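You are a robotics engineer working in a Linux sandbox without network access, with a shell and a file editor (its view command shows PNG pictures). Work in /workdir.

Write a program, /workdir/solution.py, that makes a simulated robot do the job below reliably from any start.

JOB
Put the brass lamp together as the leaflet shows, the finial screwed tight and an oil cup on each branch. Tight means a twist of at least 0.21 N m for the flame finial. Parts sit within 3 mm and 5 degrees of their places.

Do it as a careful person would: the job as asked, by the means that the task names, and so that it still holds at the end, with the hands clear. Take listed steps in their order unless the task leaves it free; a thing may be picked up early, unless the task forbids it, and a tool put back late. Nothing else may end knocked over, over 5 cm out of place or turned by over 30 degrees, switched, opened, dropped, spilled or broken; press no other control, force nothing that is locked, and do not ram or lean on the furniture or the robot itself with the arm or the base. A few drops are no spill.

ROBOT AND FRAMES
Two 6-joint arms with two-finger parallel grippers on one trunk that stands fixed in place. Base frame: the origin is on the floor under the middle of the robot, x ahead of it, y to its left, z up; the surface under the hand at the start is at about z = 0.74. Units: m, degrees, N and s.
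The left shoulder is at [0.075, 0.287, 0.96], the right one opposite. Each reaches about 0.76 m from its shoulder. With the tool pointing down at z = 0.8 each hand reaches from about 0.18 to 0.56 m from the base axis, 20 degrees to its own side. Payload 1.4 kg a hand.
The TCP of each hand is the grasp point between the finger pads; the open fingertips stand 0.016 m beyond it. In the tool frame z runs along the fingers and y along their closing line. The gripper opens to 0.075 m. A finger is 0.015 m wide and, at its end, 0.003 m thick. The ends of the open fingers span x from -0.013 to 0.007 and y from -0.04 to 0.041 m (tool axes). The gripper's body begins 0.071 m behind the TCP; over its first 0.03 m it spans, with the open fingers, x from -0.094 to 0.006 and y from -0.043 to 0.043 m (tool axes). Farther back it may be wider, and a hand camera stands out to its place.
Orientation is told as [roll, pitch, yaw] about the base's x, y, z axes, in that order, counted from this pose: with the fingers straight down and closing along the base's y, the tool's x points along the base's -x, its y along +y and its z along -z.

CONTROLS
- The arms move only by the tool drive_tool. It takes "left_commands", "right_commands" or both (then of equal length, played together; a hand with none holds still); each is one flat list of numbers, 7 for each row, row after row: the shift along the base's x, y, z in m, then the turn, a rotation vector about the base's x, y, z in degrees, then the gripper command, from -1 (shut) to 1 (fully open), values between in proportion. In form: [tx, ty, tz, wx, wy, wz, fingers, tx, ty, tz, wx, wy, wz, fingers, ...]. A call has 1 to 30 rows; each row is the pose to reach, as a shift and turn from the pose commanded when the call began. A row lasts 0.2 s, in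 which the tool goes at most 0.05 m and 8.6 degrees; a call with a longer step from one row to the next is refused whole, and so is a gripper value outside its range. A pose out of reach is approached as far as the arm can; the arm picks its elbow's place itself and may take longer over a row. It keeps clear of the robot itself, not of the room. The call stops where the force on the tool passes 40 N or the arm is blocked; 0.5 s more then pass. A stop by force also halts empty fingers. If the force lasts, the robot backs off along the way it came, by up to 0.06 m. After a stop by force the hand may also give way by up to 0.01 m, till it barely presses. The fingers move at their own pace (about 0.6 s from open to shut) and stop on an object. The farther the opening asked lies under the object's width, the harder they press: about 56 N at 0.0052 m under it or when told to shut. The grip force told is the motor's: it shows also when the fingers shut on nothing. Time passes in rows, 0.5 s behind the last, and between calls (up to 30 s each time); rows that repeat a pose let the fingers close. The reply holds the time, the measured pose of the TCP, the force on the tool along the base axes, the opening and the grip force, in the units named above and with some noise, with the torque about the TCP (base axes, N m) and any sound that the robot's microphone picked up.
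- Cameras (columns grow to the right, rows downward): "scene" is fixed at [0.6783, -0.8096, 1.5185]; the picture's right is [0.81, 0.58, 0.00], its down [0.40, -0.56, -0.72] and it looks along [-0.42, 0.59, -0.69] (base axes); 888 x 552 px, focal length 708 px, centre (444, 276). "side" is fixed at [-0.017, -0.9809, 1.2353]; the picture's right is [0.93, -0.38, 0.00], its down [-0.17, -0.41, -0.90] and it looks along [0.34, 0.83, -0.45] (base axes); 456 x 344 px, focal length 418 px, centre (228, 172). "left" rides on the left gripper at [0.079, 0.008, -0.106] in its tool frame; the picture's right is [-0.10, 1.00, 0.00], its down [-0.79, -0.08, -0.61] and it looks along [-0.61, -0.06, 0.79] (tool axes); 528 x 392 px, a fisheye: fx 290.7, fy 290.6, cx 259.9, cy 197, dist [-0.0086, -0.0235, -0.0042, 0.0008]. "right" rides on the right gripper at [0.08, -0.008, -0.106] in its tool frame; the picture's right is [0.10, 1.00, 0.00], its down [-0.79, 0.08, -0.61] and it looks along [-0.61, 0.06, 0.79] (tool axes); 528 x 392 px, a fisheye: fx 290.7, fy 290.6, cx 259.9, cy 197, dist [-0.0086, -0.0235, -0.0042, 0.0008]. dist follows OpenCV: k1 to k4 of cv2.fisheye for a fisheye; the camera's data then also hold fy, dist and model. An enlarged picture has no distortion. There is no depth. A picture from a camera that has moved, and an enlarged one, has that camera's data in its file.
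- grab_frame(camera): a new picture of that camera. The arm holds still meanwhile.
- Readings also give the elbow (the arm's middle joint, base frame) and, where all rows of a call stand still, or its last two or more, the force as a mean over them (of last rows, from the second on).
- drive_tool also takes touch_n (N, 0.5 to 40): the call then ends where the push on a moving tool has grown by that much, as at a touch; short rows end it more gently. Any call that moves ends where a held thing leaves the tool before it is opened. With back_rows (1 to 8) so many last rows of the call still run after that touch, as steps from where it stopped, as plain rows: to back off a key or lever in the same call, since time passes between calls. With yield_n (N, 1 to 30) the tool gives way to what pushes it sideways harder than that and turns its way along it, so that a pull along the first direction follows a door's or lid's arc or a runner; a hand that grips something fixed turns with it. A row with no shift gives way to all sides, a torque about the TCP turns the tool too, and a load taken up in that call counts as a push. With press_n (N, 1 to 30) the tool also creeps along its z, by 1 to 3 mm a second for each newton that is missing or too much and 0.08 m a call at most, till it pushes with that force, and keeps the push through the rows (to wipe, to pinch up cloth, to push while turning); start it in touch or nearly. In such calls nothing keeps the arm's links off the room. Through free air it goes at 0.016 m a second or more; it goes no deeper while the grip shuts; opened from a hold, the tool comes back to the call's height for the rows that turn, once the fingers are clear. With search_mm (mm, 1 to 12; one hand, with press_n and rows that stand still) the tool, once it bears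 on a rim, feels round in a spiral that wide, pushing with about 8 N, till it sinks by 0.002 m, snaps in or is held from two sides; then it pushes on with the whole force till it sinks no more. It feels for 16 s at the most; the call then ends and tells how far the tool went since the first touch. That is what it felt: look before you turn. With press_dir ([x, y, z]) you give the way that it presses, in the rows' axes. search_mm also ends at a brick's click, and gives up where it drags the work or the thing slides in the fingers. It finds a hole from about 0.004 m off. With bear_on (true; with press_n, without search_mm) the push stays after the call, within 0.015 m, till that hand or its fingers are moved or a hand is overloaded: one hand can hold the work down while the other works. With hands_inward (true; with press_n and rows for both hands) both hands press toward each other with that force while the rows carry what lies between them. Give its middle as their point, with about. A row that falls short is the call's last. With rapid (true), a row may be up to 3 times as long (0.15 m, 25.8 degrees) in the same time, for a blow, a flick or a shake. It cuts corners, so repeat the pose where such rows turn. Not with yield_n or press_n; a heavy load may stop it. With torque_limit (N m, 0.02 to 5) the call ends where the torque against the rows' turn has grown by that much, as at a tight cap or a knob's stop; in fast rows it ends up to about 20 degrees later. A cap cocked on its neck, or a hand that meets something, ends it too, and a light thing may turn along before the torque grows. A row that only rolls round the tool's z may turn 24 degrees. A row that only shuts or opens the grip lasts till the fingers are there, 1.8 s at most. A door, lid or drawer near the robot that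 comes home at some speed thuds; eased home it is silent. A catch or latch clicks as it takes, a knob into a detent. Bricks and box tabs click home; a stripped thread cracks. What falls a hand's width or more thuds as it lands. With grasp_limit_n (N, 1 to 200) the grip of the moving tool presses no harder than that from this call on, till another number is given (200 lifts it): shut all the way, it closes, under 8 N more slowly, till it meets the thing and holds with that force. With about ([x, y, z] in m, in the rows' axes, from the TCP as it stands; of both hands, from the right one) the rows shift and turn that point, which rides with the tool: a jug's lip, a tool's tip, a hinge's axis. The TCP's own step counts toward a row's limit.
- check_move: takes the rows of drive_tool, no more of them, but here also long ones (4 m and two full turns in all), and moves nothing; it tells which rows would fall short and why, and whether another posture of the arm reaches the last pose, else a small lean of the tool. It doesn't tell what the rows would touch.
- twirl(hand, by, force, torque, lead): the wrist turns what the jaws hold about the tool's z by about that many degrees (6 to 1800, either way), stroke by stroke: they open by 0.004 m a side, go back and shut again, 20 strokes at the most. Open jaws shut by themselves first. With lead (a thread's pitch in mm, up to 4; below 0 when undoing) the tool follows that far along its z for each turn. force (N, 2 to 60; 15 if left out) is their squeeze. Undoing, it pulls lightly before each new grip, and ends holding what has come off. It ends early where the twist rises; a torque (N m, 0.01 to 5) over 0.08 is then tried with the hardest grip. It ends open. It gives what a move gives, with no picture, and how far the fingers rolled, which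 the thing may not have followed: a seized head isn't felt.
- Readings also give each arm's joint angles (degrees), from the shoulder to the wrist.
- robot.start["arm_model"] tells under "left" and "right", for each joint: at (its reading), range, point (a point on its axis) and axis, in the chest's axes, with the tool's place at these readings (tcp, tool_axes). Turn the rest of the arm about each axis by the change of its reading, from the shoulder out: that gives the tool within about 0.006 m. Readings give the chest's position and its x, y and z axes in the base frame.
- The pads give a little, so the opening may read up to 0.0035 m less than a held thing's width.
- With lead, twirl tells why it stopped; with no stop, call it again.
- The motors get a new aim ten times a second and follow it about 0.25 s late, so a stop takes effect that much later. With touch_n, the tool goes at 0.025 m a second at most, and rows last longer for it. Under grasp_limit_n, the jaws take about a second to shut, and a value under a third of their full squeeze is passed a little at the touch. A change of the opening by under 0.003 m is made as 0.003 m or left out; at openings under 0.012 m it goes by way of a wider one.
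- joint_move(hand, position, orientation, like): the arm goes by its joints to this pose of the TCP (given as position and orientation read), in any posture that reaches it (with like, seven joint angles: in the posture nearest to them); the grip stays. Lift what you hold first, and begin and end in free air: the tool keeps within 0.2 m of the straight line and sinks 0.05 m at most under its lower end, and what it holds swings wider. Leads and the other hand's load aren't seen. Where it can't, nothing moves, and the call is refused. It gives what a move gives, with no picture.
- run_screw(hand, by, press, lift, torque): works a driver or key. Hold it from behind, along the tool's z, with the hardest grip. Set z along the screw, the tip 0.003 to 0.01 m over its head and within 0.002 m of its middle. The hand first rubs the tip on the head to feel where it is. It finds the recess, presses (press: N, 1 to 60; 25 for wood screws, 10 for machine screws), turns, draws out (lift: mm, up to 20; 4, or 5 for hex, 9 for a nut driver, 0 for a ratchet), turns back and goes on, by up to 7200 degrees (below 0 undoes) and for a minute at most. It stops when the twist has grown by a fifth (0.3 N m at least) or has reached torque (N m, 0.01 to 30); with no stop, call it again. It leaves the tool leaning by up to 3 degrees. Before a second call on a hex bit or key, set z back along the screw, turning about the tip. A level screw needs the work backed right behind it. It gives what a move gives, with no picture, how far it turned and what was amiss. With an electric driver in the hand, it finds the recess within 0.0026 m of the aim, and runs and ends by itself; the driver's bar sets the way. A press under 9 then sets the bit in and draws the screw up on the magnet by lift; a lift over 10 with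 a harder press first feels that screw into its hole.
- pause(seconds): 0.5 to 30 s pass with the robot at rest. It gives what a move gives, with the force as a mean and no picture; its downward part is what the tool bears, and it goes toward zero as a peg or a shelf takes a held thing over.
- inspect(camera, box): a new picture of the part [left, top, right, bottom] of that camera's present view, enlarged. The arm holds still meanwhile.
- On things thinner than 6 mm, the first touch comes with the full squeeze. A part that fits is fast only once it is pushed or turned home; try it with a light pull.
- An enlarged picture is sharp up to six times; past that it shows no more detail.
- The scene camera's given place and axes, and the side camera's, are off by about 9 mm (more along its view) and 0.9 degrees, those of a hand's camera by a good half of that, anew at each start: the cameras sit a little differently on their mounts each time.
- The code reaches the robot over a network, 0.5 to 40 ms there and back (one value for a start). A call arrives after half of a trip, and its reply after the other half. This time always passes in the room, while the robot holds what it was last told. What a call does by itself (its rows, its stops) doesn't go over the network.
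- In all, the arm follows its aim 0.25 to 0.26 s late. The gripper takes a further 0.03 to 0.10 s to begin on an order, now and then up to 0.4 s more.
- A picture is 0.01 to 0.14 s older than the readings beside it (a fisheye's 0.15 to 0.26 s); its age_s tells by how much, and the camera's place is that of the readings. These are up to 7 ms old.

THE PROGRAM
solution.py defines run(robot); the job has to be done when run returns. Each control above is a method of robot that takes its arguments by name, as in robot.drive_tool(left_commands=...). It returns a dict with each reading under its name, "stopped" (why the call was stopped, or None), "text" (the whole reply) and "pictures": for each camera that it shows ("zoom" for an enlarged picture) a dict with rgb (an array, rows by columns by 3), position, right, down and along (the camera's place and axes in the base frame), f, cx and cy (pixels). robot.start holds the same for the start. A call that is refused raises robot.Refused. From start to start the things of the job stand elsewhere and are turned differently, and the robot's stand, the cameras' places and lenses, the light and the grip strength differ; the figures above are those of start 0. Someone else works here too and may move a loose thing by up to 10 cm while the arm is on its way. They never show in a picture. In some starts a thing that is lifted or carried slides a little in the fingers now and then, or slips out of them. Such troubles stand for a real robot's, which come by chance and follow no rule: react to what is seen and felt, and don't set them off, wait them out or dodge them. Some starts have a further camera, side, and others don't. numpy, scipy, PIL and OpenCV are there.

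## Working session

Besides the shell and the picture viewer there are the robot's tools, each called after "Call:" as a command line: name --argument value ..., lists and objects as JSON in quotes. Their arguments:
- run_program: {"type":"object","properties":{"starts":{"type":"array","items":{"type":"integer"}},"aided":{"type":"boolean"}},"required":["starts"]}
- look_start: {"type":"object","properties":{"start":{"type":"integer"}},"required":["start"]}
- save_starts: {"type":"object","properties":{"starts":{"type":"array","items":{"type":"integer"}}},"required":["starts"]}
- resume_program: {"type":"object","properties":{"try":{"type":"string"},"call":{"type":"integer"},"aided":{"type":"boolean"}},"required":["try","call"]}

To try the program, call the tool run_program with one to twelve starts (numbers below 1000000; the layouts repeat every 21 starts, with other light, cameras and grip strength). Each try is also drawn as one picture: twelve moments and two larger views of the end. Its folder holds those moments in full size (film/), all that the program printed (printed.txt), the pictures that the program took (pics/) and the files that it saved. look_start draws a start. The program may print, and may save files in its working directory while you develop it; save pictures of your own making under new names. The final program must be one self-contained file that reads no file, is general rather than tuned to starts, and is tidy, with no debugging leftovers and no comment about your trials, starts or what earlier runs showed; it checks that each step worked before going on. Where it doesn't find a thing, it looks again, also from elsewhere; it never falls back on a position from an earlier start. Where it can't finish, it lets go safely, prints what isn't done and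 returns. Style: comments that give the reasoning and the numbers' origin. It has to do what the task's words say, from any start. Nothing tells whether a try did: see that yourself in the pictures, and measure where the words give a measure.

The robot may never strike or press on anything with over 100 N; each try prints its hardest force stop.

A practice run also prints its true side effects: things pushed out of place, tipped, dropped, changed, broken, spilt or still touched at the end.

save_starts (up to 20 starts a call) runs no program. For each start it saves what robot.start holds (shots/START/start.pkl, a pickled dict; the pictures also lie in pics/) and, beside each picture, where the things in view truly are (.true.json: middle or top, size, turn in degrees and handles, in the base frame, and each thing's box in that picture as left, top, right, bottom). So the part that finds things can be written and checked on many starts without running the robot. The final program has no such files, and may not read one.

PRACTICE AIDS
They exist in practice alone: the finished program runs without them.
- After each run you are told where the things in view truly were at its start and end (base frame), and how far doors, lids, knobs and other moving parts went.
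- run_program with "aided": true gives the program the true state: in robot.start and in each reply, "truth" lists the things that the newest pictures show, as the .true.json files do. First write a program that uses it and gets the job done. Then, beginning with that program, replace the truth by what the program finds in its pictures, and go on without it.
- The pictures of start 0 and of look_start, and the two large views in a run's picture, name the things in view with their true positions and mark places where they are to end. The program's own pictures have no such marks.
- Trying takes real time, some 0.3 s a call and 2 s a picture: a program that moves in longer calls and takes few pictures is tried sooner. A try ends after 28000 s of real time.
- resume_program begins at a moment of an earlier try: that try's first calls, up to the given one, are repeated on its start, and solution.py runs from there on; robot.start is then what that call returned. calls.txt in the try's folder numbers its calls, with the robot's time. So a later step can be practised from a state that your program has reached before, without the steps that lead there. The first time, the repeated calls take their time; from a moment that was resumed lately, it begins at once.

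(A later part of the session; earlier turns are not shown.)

```bash
cd /workdir; ls; ls src tools v | head -150
```

```text
pics
runs
shots
solution.py
src
start0
tools
v
src:
__pycache__
arm.py
arm0.py
belief.py
bench.py
dev.py
dims.py
edges.py
exp.py
finding.py
fit.py
grips.py
head.txt
job.py
kin.py
main.py
models.py
moves.py
plan.py
shapes.py
space.py
turns.py
view.py

tools:
__pycache__
build.py
ck.py
dbg.py
dry.py
dryall.sh
ed
fits.py
g.sh
heldup.py
ident1.py
ident2.py
ident3.py
ident4.py
ident5.py
kin_old.py
l.sh
law.py
lying.py
mont.py
names.py
near.py
ov.py
parfit.py
pc.py
pics.py
pp.py
rect.py
sagstat.py
sim0.py
slips.py
sol_drop.py
sol_full.py
sol_ident.py
sol_law.py
sol_res.py
sub.py
t1.py
t10.py
t11.py
t12.py
t13.py
t14.py
t15.py
t16.py
t17.py
t18.py
t19.py
t2.py
t20.py
t3.py
t4.py
t5.py
t6.py
t7.py
t8.py
t9.py
t93.py
t9b.py
tcal.py
tw.py
unused.py
wt.py

v:
a.png
armerr.pkl
b.png
bowls.pkl
built.py
built_037.py
built_042.py
built_049.py
c.png
d1.txt
d2.txt
dall.txt
dall_old.txt
dall_prev.txt
dims0.py
dims_new.py
dims_old.py
dry0.txt
dry1.txt
dry10.txt
dry11.txt
dry12.txt
dry13.txt
dry14.txt
dry15.txt
dry16.txt
dry17.txt
dry18.txt
dry18x.txt
dry19.txt
dry2.txt
dry20.txt
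dry3.txt
dry4.txt
dry5.txt
dry6.txt
dry7.txt
dry8.txt
dry9.txt
dry_out.txt
dryx.txt
f.png
f1.png
fix0.pkl
fix1.pkl
fix10.pkl
fix11.pkl
fix12.pkl
fix13.pkl
fix14.pkl
fix15.pkl
fix16.pkl
fix17.pkl
fix18.pkl
fix19.pkl
fix2.pkl
fix20.pkl
fix3.pkl
fix4.pkl
```

```bash
cd /workdir; cat runs/050_start188/printed.txt; wc -l runs/050_start188/calls.txt; ls runs/050_start188/pics | wc -l; ls runs/050_start188/film; wc -l src/*.py
```

```text
Mishap in fitting a dish: the left arm was stopped: stopped in row 7 (left hand): the held thing left the tool; the commanded pose is now the measured one.
Mishap in fitting a branch: a pose is out of the right arm's reach.
Mishap in fitting a branch: the left arm was stopped: stopped in row 8 (left hand): the held thing left the tool; the commanded pose is now the measured one.
Mishap in fitting a branch: the branch is out of reach.
Mishap in fitting a branch: the branch is out of reach.
Mishap in fitting a branch: the branch is not where it was.
Mishap in fitting a branch: not found: branch.
Mishap in fitting a branch: the branch is out of reach.
Not done: fitting a branch, turning the branches into reach, fitting a bowl, fitting a bead, fitting a finial, tightening the finial, fitting a cup, fitting a cup, fitting a cup, fitting a cup, looking the lamp over.
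2000 runs/050_start188/calls.txt
2178
00_0s.png
01_214s.png
02_669s.png
03_902s.png
04_1019s.png
05_1212s.png
06_1263s.png
07_1361s.png
08_1507s.png
09_1534s.png
10_1566s.png
11_1787s.png
   295 src/arm.py
    46 src/arm0.py
    95 src/belief.py
   242 src/bench.py
    45 src/dev.py
    38 src/dims.py
   192 src/edges.py
    66 src/exp.py
   419 src/finding.py
   251 src/fit.py
    90 src/grips.py
   299 src/job.py
   155 src/kin.py
    17 src/main.py
    80 src/models.py
   528 src/moves.py
   121 src/plan.py
   192 src/shapes.py
   143 src/space.py
   224 src/turns.py
    51 src/view.py
  3589 total
```

```bash
cd /workdir; cat src/job.py
```

```text
from turns import *
from finding import *


# --- The job -------------------------------------------------------------------------------------------------

YAWS = turn(UP, np.arange(0, 360, 15.0))
SOCKETS = pose(turn(UP, np.arange(0, 360, 90.0))) @ pose(p=[0.0185, 0, 0.018])
PIN = [0.06, 0, 0.0217]     # where a cup sits on its branch
TRIES = 12      # at one step, counting those that only make it possible


def seats_for(bench, kind):
    """The free places on the lamp for a part of this kind."""
    taken = bench.fitted(kind)
    if kind == 'branch':
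        places = [T for T in SOCKETS if all(norm(T[:2, 3] - other.frame.local[:2, 3]) > 0.01 for other in taken)]
        return Seats(kind, bench.fitted('ring') * len(places), places)
    if kind == 'cup':
        free = [branch for branch in bench.fitted('branch') if all(cup.frame.parent is not branch.frame for cup in taken)]
        return Seats(kind, [branch for branch in free for _ in YAWS], np.tile(pose(YAWS, PIN), (len(free), 1, 1)))
    return Seats(kind, bench.fitted('foot') * len(YAWS), pose(YAWS, [0, 0, LEVELS[kind]]))


def lamp_to_be(bench, kind):
    """Points of the lamp as it will stand when a part of this kind is due, its branches turned any way."""
    clouds = [np.zeros((0, 3))]
    for earlier in dict.fromkeys(ORDER[:ORDER.index(kind) + (kind in PEGS)]):
        places = pose(p=[0, 0, LEVELS.get(earlier, LEVELS['ring'])])
        if earlier in PEGS:
            places = places @ pose(YAWS) @ SOCKETS[0] @ pose(p=np.multiply(PIN, earlier == 'cup'))
        clouds.append(apply(bench.fitted('foot')[0].T @ places, SHAPE[earlier].skin()[::8]).reshape(-1, 3))
    return np.vstack(clouds)


@contextmanager
def supposing(bench, points=np.zeros((0, 3)), ring=0.0):
    """Plan as if these points were in the way, too, and the ring were turned by so many degrees."""
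    frame = bench.fitted('ring')[0].frame if ring else bench.fitted('foot')[0].frame
    before = bench.clutter, frame.local
    bench.clutter, frame.local = np.vstack([bench.clutter, points]), frame.local @ pose(turn(UP, ring))
    try:
        yield
    finally:
        bench.clutter, frame.local = before


def free_spots(bench, thing, count=10):
    """So many free places on the table near the arms, each with the thing turned and laid in all ways."""
    foot = bench.fitted('foot')[0].T[:3, 3]
    others = np.vstack([bench.clutter] + [t.skin() for t in bench.things if t is not thing])
    room = cKDTree(others[:, :2]).query(PLACES[:, :2])[0] - thing.shape.radius
    margin = -(PLACES[:, :2] @ bench.ground[:, :2].T + bench.ground[:, 2]).max(1) - thing.shape.radius / 2
    far = norm((PLACES[:, None] - np.array(list(SHOULDER.values())))[..., :2])
    cost = (np.exp(-room / 0.02) * 3 + 50 * (room < 0.012) + np.exp(-margin / 0.01) + np.exp((0.15 - norm(PLACES - foot)) / 0.02)
            + np.exp((far.min(1) - 0.52) / 0.04) + np.exp((0.27 - far.min(1)) / 0.03))
    chosen = []
    for k in range(count):
        handy = (far.max(1) - 0.58, far[:, 0] - 0.5, far[:, 1] - 0.5)[k % 3]     # for both arms, or for one
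        chosen.append(PLACES[np.argmin(cost + np.minimum(np.exp(handy / 0.03), 4))])
        cost = cost + 9 * (norm(PLACES - chosen[-1]) < 0.06)
    rests = RESTS[thing.kind][:PUT_WAYS.get(thing.kind, 1)]
    if thing.upset:
        rests = [(up, ON_EDGE[thing.kind]) for up in circle(1, 0, 5)]
    return np.vstack([laid(thing.kind, rest, YAWS[::2], place) for place in chosen for rest in rests])


def shift_part(bench, thing, seats, direct=np.inf):
    """Move a part on the table to where it is better to take for the seats; false if nothing is gained."""
    spots = free_spots(bench, thing, 4 if seats and direct < np.inf else 10)
    onward, upset = np.zeros(len(spots)), thing.upset
    if seats and not upset:
        alike = 12 if thing.kind in ROUND else 1
        onward = np.repeat([Way(bench, thing, seats, T, FAIR + 2, 120).cost for T in spots[::alike]], alike)
    way = Way(bench, thing, Spots(spots, 2 * onward, drop=0.002))
    log('RELAY', thing.kind, direct, onward.min(), way.cost, way.arm and (way.arm.side, onward[way.seat]))  # DEV
    if not way.arm or onward[way.seat] > direct - 0.8:
        return False
    take(bench, way.arm, thing, way.grip)
    put_down(bench, way.arm, spots, 2 * onward)
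    thing.failures.pop()
    thing.lost |= upset     # from its edge it may roll or tip
    return True


def take_stock(bench, wary=False):
    """Find what is lost. A part that has fallen onto something is laid on the bare table, out of its way.

    wary: a part that seems to lie flat against another thing may really lean on it, so it is looked at afresh."""
    find_all(bench)
    for thing in bench.things * wary:
        others = cKDTree(np.vstack([other.skin() for other in bench.things if other is not thing]))
        if thing.kind in ORDER and not thing.fitted and others.query(thing.skin())[0].min() < 0.004:
            thing.lost = True
            hunt(bench, thing, thing.centre)
    for thing in bench.things:
        if thing.propped:
            thing.propped = False
            shift_part(bench, thing, None)
    find_all(bench)


def neighbours(bench, thing):
    """The loose parts that may be in the hand's way at this one, the nearest first."""
    def apart(other):
        return norm(other.centre - thing.centre) - other.shape.radius

    return sorted((t for t in bench.things if t.kind in ORDER and not t.fitted and t is not thing and apart(t) < 0.13), key=apart)


def effort(bench, thing, ignore=()):
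    return Way(bench, thing, Spots(thing.T[None], ignore=ignore)).cost


def ease(bench, thing):
    """Make a part easier to take: clear a neighbour away if that is what it needs, else rake it nearer."""
    others = neighbours(bench, thing)
    crowded = effort(bench, thing, others) < min(effort(bench, thing) - 0.5, FAIR + 1)
    stroke = () if crowded else best_rake(bench, thing)
    if stroke:
        return rake(bench, thing, *stroke)
    worst_first = sorted(others, key=lambda t: round(min(effort(bench, thing, [t]), 9)))
    if not any(shift_part(bench, other, None) for other in worst_first):
        raise Trouble(f'the {thing.kind} is out of reach')


def fetch(bench, thing):
    """Bring a part nearer if it would be hard to take once the lamp has grown."""
    for _ in range(8):
        try:
            take_stock(bench)
            with supposing(bench, lamp_to_be(bench, thing.kind)):
                cost = effort(bench, thing, neighbours(bench, thing))
            log('fetch', thing.kind, cost)  # DEV
            if cost < FAIR + 1:
                return
            DEV.save(bench)  # DEV
            if not shift_part(bench, thing, None):
                ease(bench, thing)
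        except (Trouble, ValueError, IndexError) as trouble:    # an odd picture or pose can upset the geometry, too
            log('TROUBLE', trouble, '' if isinstance(trouble, Trouble) else __import__('traceback').format_exc())  # DEV
            recover(bench)
            if isinstance(trouble, Missing):
                return


def ring_turns(bench):
    """Turns of the ring to think of, the smallest first. It is led by a branch, so it needs one."""
    return sorted(range(-160, 181, 20), key=abs) if 0 < len(bench.fitted('branch')) < 4 else [0]


def advance(bench, kind):
    """Take one step toward fitting a part of this kind: fit it, or make that possible."""
    seats, best = seats_for(bench, kind), (np.inf, None, None, 0)
    for degrees in ring_turns(bench):
        toll = 0.5 * bool(degrees) + abs(degrees) / 250
        with supposing(bench, ring=degrees):
            for thing in bench.loose(kind):
                way = Way(bench, thing, seats, limit=best[0] - toll)
                best = (way.cost + toll, thing, way, degrees) if way.arm else best
        if best[0] < toll + 1.6:
            break
    thing, way, degrees = best[1:]
    log('PLAN', kind, best[0], way and (way.arm.side, way.grip, way.seat), degrees)  # DEV
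    if way is None or way.cost > FAIR:
        anywhere = seats
        if len(ring_turns(bench)) > 1:
            anywhere = Seats(kind, bench.fitted('ring') * 12, pose(YAWS[::2]) @ SOCKETS[0], ignore=bench.fitted(kind))
        for other in sorted(bench.loose(kind), key=lambda t: t is not thing):
            if shift_part(bench, other, anywhere, way.cost if way else np.inf):
                return
    if way is None:
        return ease(bench, min(bench.loose(kind), key=lambda t: effort(bench, t, neighbours(bench, t))))
    if degrees:
        return turn_ring(bench, degrees)
    take(bench, way.arm, thing, way.grip)
    try:
        fitting = Fitting(bench, way.arm, seats)
    except Trouble:     # it sits in the fingers otherwise than planned
        return put_down(bench, way.arm, free_spots(bench, thing))
    fitting.run()


def aim_branches(bench):
    """Turn the ring so that all four pins are in reach, as it will not turn once the finial is tight."""
    grips, costs = Grips.of('cup'), []
    plain = np.flatnonzero((grips.cost < 0.3) & (grips.T[:, 2, 2] < -0.65) & (grips.T[:, 2, 0] < 0.3))
    turns = range(-45, 45, 10)
    for degrees in (0, *turns):
        with supposing(bench, lamp_top(bench), degrees):
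            spaces, worst = [Space(bench, arm, other=False) for arm in bench.arms], 0
            for branch in bench.fitted('branch'):
                seats, cost = Seats('cup', [branch] * 6, pose(YAWS[:6], PIN)), 9
                T, pads = seats.poses @ grips.T[plain, None], grips.pad[plain]
                for space in spaces:
                    cost = cheapest(seats.bound(space.arm, T, pads[:, None]),
                                    lambda i, j: seats.surcharge(space, T[i, j], pads[i], 0.047), cost)[0]
                worst = max(worst, cost)
        costs.append(worst + 0.4 * bool(degrees))
        if costs[0] < 0.8:
            break
    log('AIM', np.array(costs))  # DEV
    bench.aimed = True
    turn_ring(bench, (0, *turns)[np.argmin(costs)])


def lamp_top(bench):
    foot = bench.fitted('foot')[0].T
    return np.vstack([apply(foot @ pose(p=[0, 0, LEVELS[kind]]), SHAPE[kind].skin()) for kind in ('bowl', 'bead', 'finial')])


def recover(bench):
    """After a mishap: put down what is held, note what has slipped, and get the hands into the open."""
    for arm in sorted(bench.arms, key=lambda arm: arm.held is None):
        for attempt in range(3):
            with suppress(Trouble):
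                arm.relax()
                if arm.holds() and lift_off(bench, arm):
                    put_down(bench, arm, free_spots(bench, arm.held))
                stuck = arm.holds()
                if arm.held:
                    abandon(arm)
                if stuck or attempt or Space(bench, arm).clearance(arm.q, arm.width) < 0.01:
                    let_go(bench, arm, 0.004)
                park(bench, arm)
                break


def follow_lamp(bench):
    """After a mishap, make sure of where the lamp stands: it is loose, and may have been pushed or turned."""
    foot, = bench.fitted('foot')
    for arm in bench.arms:
        arm.mistrust(0.003)
    foot.frame.loosen(resting(0.004, 0))
    for camera in ('scene', *SIDES):
        if camera in SIDES:
            face(bench, bench.arms[SIDES.index(camera)], foot.centre, whole(foot))
        if sight_lamp(bench, camera):
            break
    for ring in bench.fitted('ring'):
        ring.frame.loosen(resting(0, 5))
        compare(bench, whole(ring, *bench.fitted('branch')), [camera])


def check_lamp(bench):
    """Look the finished lamp over, with the hands clear. A cup that has come off is put on again."""
    for arm in bench.arms:
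        park(bench, arm)
    for cup in bench.fitted('cup'):
        for thing in (cup, cup.fitting.holder):
            thing.frame.loosen(doubt(0.0007, 1.5))
        cup.lost = not witnessed(bench, cup, cup.fitting.holder)
        if cup.lost or not cup.fitting.seated():
            cup.fitted = False
            cup.frame.put(cup.T, doubt(0.002, 2))
            raise Trouble('a cup is not on its seat')
    for arm in bench.arms:
        park(bench, arm)
    bench.checked = True


def steps_left(bench):
    """What is still to do, in the leaflet's order: the name of each step, and how to get on with it."""
    steps = []
    for n, kind in enumerate(ORDER):
        if kind == 'bowl' and not bench.aimed:
            steps.append(('turning the branches into reach', aim_branches))
        if len(bench.fitted(kind)) <= ORDER[:n].count(kind):
            steps.append((f'fitting a {kind}', partial(advance, kind=kind)))
        if kind == 'finial' and not bench.tight:
            steps.append(('tightening the finial', lambda bench: Spanner(bench).run()))
    return steps + [('looking the lamp over', check_lamp)] * (not bench.checked)


def assemble(bench):
    """Work through the steps, putting things right after each mishap, as long as there is headway."""
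    for thing in bench.things:
        if bench.fitted('dish'): break  # DEV
        if thing.kind in ORDER:
            fetch(bench, thing)
    tries = Counter()
    while steps_left(bench):
        left, (name, _) = len(steps_left(bench)), steps_left(bench)[0]
        tries[left] += 1
        if tries[left] > TRIES:
            return
        try:
            DEV.save(bench)  # DEV
            if tries[left] > 1:
                follow_lamp(bench)
            watch_lamp(bench)
            review(bench, Chart(bench, bench.snap('scene')))
            take_stock(bench, wary=tries[left] in (5, 9))
            steps_left(bench)[0][1](bench)
        except (Trouble, ValueError, IndexError) as trouble:    # an odd picture or pose can upset the geometry, too
            log('TROUBLE', trouble, '' if isinstance(trouble, Trouble) else __import__('traceback').format_exc())  # DEV
            print(f'Mishap in {name}: {trouble}.')
            tries[left] += TRIES // 3 * isinstance(trouble, Missing)
            recover(bench)
```

```bash
cd /workdir; sed -n 1,300p src/moves.py
```

```text
from plan import *


# --- Looking -------------------------------------------------------------------------------------------------

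def park(bench, arm):
    if norm(difference(arm.T, arm.home)[:3]) > 0.03:
        travel(bench, arm, arm.home)


def glance(bench, camera, thing, need=0.6):
    """Measure a thing in an enlarged picture: true if it is there, false if not, None if it is out of sight."""
    reach = 3 * np.sqrt(np.trace(bench.belief.spread(thing.frame, bench.cameras[camera], thing.centre)[:3, :3]))
    return bench.measure(bench.snap(camera, thing.centre, thing.shape.radius + 0.008 + reach), thing, need=need)


def face(bench, arm, at, subjects, worker=None, poses=(), unlike=()):
    """Put the hand where its camera sees the subjects (things, with the shapes to look for) round a point.

    Beside a working arm it looks across that arm's own view, as things will be at the first of the poses
    which that arm is to take, and keeps clear of all of them. unlike: lines of sight to keep away from."""
    azimuth, dip, distance = (a.ravel() for a in np.meshgrid(np.arange(-180, 180, 12), (5, 20, 35, 50, 65),
                                                             (0.22, 0.27, 0.33, 0.42)))
    # The point is put 14 degrees off the fingers' direction: well above the fingertips in the picture.
    R, sight = tilted(azimuth, 76 - dip), tilted(azimuth, 90 - dip)[..., 2]
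    T = pose(R, at - sight * distance[:, None] - R @ arm.camera.local[:3, 3])
    bound, space = strain(arm, T) + 5 * distance + np.abs(dip - 28) / 60, Space(bench, arm)
    bound += sum(6 * np.exp(-angle(sight, other) / 25) for other in unlike)
    if worker:
        centres, radii = worker.balls(worker.reach(np.array([worker.T, *poses]))[0])
        space.other = np.vstack(centres), np.tile(radii, len(centres))
        now, worker.T = worker.T, poses[0]
        bound += 2 * (unit(sight * [1, 1, 0]) @ unit((at - worker.camera.T[:3, 3]) * [1, 1, 0])) ** 2
    targets = [(shape, thing.T, None, bench.screen(arm.camera, thing, arms=[worker] * bool(worker))) for thing, shape in subjects]
    if worker:
        worker.T = now

    def surcharge(batch):
        cost = np.where(space.clearance(arm.reach(T[batch])[0], arm.width) > 0.022, 0, np.inf)
        for k in np.flatnonzero(cost == 0):
            for target in targets:
                trace = Trace(arm.lens, T[batch[k]] @ arm.camera.local, *target)
                cost[k] += 2.5 * (1 - trace.draw() * trace.share) ** 2
        return cost

    for _ in range(3):
        place = cheapest(bound, surcharge)[1]
        if place is None:
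            break
        log('face', arm.side, azimuth[place], dip[place], distance[place])  # DEV
        try:
            return travel(bench, arm, T[place])
        except Trouble:
            bound += 3 * (norm(T[:, :3, 3] - T[place][:3, 3]) < 0.08)


def whole(*things):
    return [(thing, thing.shape) for thing in things]


def compare(bench, subjects, cameras):
    """Measure things in the same pictures, where the errors of cameras and arms cancel.

    Gives, for each camera and thing, whether it was found (1), missed (-1) or out of sight (0)."""
    middles = np.array([apply(thing.T, shape.centre) for thing, shape in subjects])
    at = middles.mean(0)
    radius = max(norm(middle - at) + shape.radius for middle, (_, shape) in zip(middles, subjects))
    found = []
    for camera in cameras:
        view = bench.snap(camera, at, radius + 0.003)
        found.append([{True: 1, False: -1, None: 0}[bench.measure(view, *subject)] for subject in subjects])
    return np.array(found)


def sight_lamp(bench, camera):
    """Whether a camera finds the lamp: where it should be, or else up to 0.1 m off, since it stands loose."""
    foot, = bench.fitted('foot')
    marks = [foot, *bench.fitted('bowl'), *bench.fitted('dish')]
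    found = [glance(bench, camera, thing) for thing in marks]
    if False in found and True not in found:
        before = bench.belief.cov.copy()
        foot.frame.loosen(resting(0.035, 0))
        found = [glance(bench, camera, thing, 0.7) for thing in marks]
        log('LAMP MOVED', camera, found, foot.T[:3, 3] * 100)  # DEV
        if True not in found:
            bench.belief.cov = before
    return True in found


def watch_lamp(bench):
    """Make sure that nobody has moved the lamp: its thin rod alone could be mistaken for something behind it."""
    foot, = bench.fitted('foot')
    before = foot.T
    if glance(bench, 'scene', foot) is False:
        sight_lamp(bench, 'scene')
    if norm((foot.T - before)[:3, 3]) > 0.012:
        raise Trouble('the lamp has been moved')


# --- Taking a part and putting it down -----------------------------------------------------------------------

SLIDING = doubt(0.0005, 1)      # how far a part commonly creeps in the fingers on its way


def close_on(arm, thing, G, pad):
    """Shut the fingers on a thing, which they centre between them."""
    arm.grip(0.0, 200)
    off = apply(inv(arm.T), apply(thing.T @ G, pad))[1]
    thing.frame.put(shifted(thing.T, -off * arm.T[:3, 1]), doubt(0, 0), arm)
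    arm.held, arm.pad, arm.span = thing, pad, max(arm.width, 0.001)
    arm.slipped(doubt([0.0015, 0.0008, 0.0015], [2.5, 4, 2.5], arm.T[:3, :3]))


def lift_off(bench, arm):
    """Raise the held part straight up till it is clear of the rod or of any peg. False if it does not come.

    Each step aims 0.012 m over where the hand is, so it pulls with about 6 N: too little to lift the lamp."""
    thing, foot = arm.held, bench.fitted('foot')[0].T
    place = apply(inv(foot), thing.T[:3, 3])
    clear = arm.T[2, 3] + (ROD - place[2] if thing.kind in LEVELS and norm(place[:2]) < 0.015 else -1)
    goal, stalls = max(clear + 0.009, arm.T[2, 3] + (0.017 if thing.kind in PEGS else 0.007)), 0
    with suppress(Trouble):     # the arm may get no higher
        while stalls < 2 and arm.T[2, 3] < goal:
            before, up = arm.T[2, 3], shifted(arm.T, 0.012 * UP)
            arm.follow([*shifted(up, circle(0.002, 0, 8)[:8 * stalls]), up], 0.006, free=False)
            stalls = stalls + 1 if arm.T[2, 3] < before + 0.005 else 0
            log('   lift', (arm.T[2, 3] - before) * 1000, (goal - arm.T[2, 3]) * 1000, arm.force)  # DEV
    return stalls < 2 and arm.T[2, 3] > clear


def abandon(arm):
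    """Count the hand as empty. What it held has to be found anew."""
    arm.held.frame.put(arm.held.T, doubt(0.01, 10))
    arm.held.lost, arm.held = True, None


def take(bench, arm, thing, k):
    """Take the thing off the table with its grip number k, and measure how it sits in the fingers."""
    grips = Grips.of(thing.kind)
    G, width, pad = grips.T[k], grips.width[k], grips.pad[k]
    thing.failures.append((arm, G))
    on_lamp = thing.centre[2] > TABLE + 0.04
    thing.origin = thing.origin if on_lamp else thing.T
    park(bench, bench.other(arm))
    arm.grip(grips.opening[k])
    travel(bench, arm, standoff(thing.T @ G, 0.05))
    for by, within in ((0.012, 0.003), (0.0, 0.001)):
        thing.frame.loosen(resting(0.0005, 0 if thing.kind in ROUND else 0.5))
        if not glance(bench, arm.side, thing):
            thing.lost, thing.refuted = True, thing.T
            raise Trouble(f'the {thing.kind} is not where it was')
        arm.settle(standoff(thing.T @ G, by), within)
    log('before close', difference(arm.T, thing.T @ G) * 1000)  # DEV
    if norm(difference(arm.T, thing.T @ G)[:3]) > 0.005:
        raise Trouble(f'the fingers do not get round the {thing.kind}')
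    DEV.width = width  # DEV
    close_on(arm, thing, G, pad)
    log('closed', arm.width * 1000, width * 1000)  # DEV
    if not 0.45 * width - 0.002 < arm.width < width + 0.006:
        abandon(arm)
        let_go(bench, arm)
        raise Trouble(f'the fingers missed the {thing.kind}')
    if on_lamp and not lift_off(bench, arm):
        abandon(arm)
        let_go(bench, arm)
        raise Trouble(f'the {thing.kind} is stuck on the lamp')
    thing.fitting, raised = None, shifted(arm.T, 0.012 * UP)
    arm.follow([raised, standoff(raised, 0.04)], 0.01)
    if not glance(bench, arm.side, thing):
        raise Trouble(f'the {thing.kind} is not in the fingers as it should be')
    log('in hand', arm.width * 1000, difference(thing.frame.local, inv(G)) * [1e3, 1e3, 1e3, 57, 57, 57])  # DEV


def let_go(bench, arm, spare=SPARES[0]):
    """Open the fingers as far as there is room, and draw them away."""
    space = Space(bench, arm)
    widths = opened(arm.width, np.linspace(spare, 0.003, 4))
    gap = space.clearance(np.tile(arm.q, (4, 1)), widths, floor=0.005)
    arm.held = None
    arm.relax()
    arm.grip(widths[np.argmax(np.minimum(gap, 0.002))])
    withdraw(bench, arm)


def put_down(bench, arm, poses, extra=0.0):
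    """Set the held thing down in the best of the poses; if it is held too badly for those, where it came from."""
    thing, extra = arm.held, np.append(extra + np.zeros(len(poses)), np.max(extra) + 3)
    poses = np.vstack([poses, thing.origin[None]])
    try:
        spot = poses[best_seat(bench, arm, Spots(poses, extra, drop=0.007))]
    except Trouble:     # the hand would meet the table first, so the part has to fall a little way
        spot = poses[best_seat(bench, arm, Spots(poses, extra, drop=0.04))]
    centres, radii = hand_balls(spot @ inv(thing.frame.local), opened(arm.width))
    raised = shifted(spot, max(TABLE - 0.004 - (centres[:, 2] - radii).min(), 0) * UP)
    log('put down', thing.kind, spot[:3, 3] * 100, heading(spot[:3, 0]), spot[2, :3])  # DEV
    park(bench, bench.other(arm))
    travel(bench, arm, standoff(raised @ inv(thing.frame.local), 0.045))
    arm.slipped(SLIDING)
    glance(bench, arm.side, thing)
    arm.follow([shifted(raised, 0.012 * UP) @ inv(thing.frame.local)])
    # The table is felt: the arm's height is known to a millimetre or two only.
    with suppress(Trouble):
        for height in (0.004, -0.001, -0.006, -0.01):
            arm.follow([shifted(raised, height * UP) @ inv(thing.frame.local)], 0.003, free=False)
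            log('   down', height * 1000, difference(thing.T, raised) * 1000, arm.force)  # DEV
            if thing.T[2, 3] - raised[2, 3] > height + 0.0045:
                break
    cov = resting(0.003, 0 if thing.kind in ROUND else 4) + TEETER * (thing.kind in LYING)
    thing.frame.put(shifted(spot, (thing.T - spot)[:3, 3] * [1, 1, 0]), cov)
    thing.fitting = None
    let_go(bench, arm)
    thing.lost = not glance(bench, arm.side, thing)


def relief(thing, spread):
    """A function that gives the height of a part's top at places, or the most within so many cells of them."""
    skin, cell = thing.skin(), 0.0025
    corner = skin[:, :2].min(0) - 5 * cell
    i, j = np.rint((skin[:, :2] - corner) / cell).astype(int).T
    heights = np.zeros((j.max() + 6, i.max() + 6))
    np.maximum.at(heights, (j, i), skin[:, 2])
    heights = cv2.dilate(heights, np.ones((2 * spread + 1,) * 2))
    return lambda places: sample(heights, (places[..., :2] - corner) / cell)


def rake_strokes(bench, thing, out, length):
    """The cost, the arm and the first pose of each arm's best stroke that draws a part against a direction."""
    grid = np.arange(-0.06, 0.06, 0.004)
    tips = np.array([(x, y, 0) for x in grid for y in grid]) + [*thing.centre[:2], TABLE + 0.004]
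    tips = tips[cKDTree(thing.skin()[:, :2]).query(tips[:, :2])[0] < 0.035]
    wide, narrow, finger = relief(thing, 1), relief(thing, 0), FINGER_BALLS[FINGER_BALLS[:, 2] > -0.02]

    def rise(top, T):
        """How far the finger has to rise to lie on the part."""
        centres = apply(T, finger[:, :3] * [1, 0, 1])
        return np.maximum(top(centres) - centres[..., 2] + 2 * finger[:, 3], 0).max(-1)

    for arm in bench.arms:
        azimuth = heading(thing.centre - SHOULDER[arm.side])
        if angle(out, turn(UP, azimuth)[:, 0]) > 80:        # a finger that is pushed tip first digs into the table
            continue
        R = np.array([tilted(azimuth + aside, tilt) @ turn(UP, roll)
                      for aside in (-15, 0, 15) for tilt in (35, 42, 48, 53, 57) for roll in (-90, -70, 70, 90)])
        T, space = pose(R, tips[:, None] - R @ [0, 0, 0.016]).reshape(-1, 4, 4), Space(bench, arm, [thing], other=False)
        T = T[np.isfinite(strain(arm, T))]
        # Best is a finger that comes down beside the part, has much of it to climb, and draws through its middle.
        start = rise(wide, T)
        hook = np.min([np.max([rise(narrow, shifted(T, side * np.cross(UP, out) - s * out)) for s in (0.008, 0.015, 0.022)], 0)
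                       for side in (-0.003, 0.003)], 0) - start
        askew = np.abs((apply(T, [0, 0, 0.016]) - thing.centre) @ np.cross(UP, out))
        bound = (start / 0.005 + 4 * np.exp(-hook / 0.004) + askew / 0.025 + thing.failed(arm, inv(thing.T) @ T)
                 + sum(strain(arm, shifted(T, by)) for by in (0, 0.035 * UP, -length * out)) / 3)

        def surcharge(batch):
            way = 0.04 * UP, 0 * UP, -length / 2 * out, -length * out, 0.04 * UP - length * out
            q = arm.reach(np.array([shifted(T[batch], by) for by in way]))[0]
            return crowding(space.clearance(q, 0.0, floor=0.008).min(0), 0.003)

        cost, place = cheapest(bound, surcharge, 5, 400)
        if place:
            log('      stroke', arm.side, cost, start[place] * 1000, hook[place] * 1000, out)  # DEV
            yield cost, arm, T[place]


def best_rake(bench, thing):
    """A stroke down a free lane, toward a place at which the part would be better to take; or None."""
    skin, others = thing.skin()[::10, :2], np.vstack([other.skin() for other in bench.things if other is not thing])
    others = cKDTree(others[others[:, 2] < TABLE + 0.03, :2])
    lengths, lanes, best = np.arange(0, 0.165, 0.01), [], (np.inf,)
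    for out in circle(1, 0, 24):
        shifts = -np.outer(lengths, out)
        room = others.query(skin + shifts[:, None, :2])[0].min(1)
        far = np.min([norm((thing.centre + shifts - shoulder)[:, :2]) for shoulder in SHOULDER.values()], 0)
        free = np.flatnonzero((np.minimum.accumulate(room) > min(0.012, room[0] - 0.002)) & (far < far[0] - 0.015))
        toll = 8 * lengths + 10 * np.maximum(far - 0.6, 0)
        ends = [(Way(bench, thing, Spots(there[None]), there, 6, 200).cost / 3 + toll[k], lengths[k])
                for k in free[::-5] for there in [shifted(thing.T, shifts[k])]]
        lanes += [(*min(ends), out)] if ends else []
    for worth, length, out in sorted(lanes, key=lambda lane: lane[0]):
        if worth + 0.8 < best[0]:
            for cost, arm, T in rake_strokes(bench, thing, out, min(length, 0.06) + 0.02):
                best = min(best, (worth + cost, arm, T, out, min(length, 0.06) + 0.02), key=lambda stroke: stroke[0])
    return best[1:]


def rake(bench, thing, arm, T, out, length):
    """Draw a part nearer that no grip can reach. With the camera turned to the side the hand can lie lower,
    and the tip of the shut fingers then gets 0.06 m farther than a pinch does."""
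    log('RAKE', thing.kind, arm.side, T[:3, 3] * 100, T[2, :3], out, length * 1000)  # DEV
    hold = inv(thing.T) @ T
    thing.failures.append((arm, hold))
    park(bench, bench.other(arm))
    arm.grip(0.0)
    travel(bench, arm, shifted(T, 0.05 * UP - 0.02 * unit((T[:3, 3] - SHOULDER[arm.side]) * [1, 1, 0])))
    thing.lost = True
    if glance(bench, arm.side, thing):
        T = shifted(T, (thing.T @ hold - T)[:3, 3] * [1, 1, 0])
        arm.follow([shifted(T, 0.035 * UP)])
        arm.follow([shifted(T, -0.003 * UP)], 0.005, free=False)
        log('   raking', difference(arm.T, T) * 1000, arm.force)  # DEV
```

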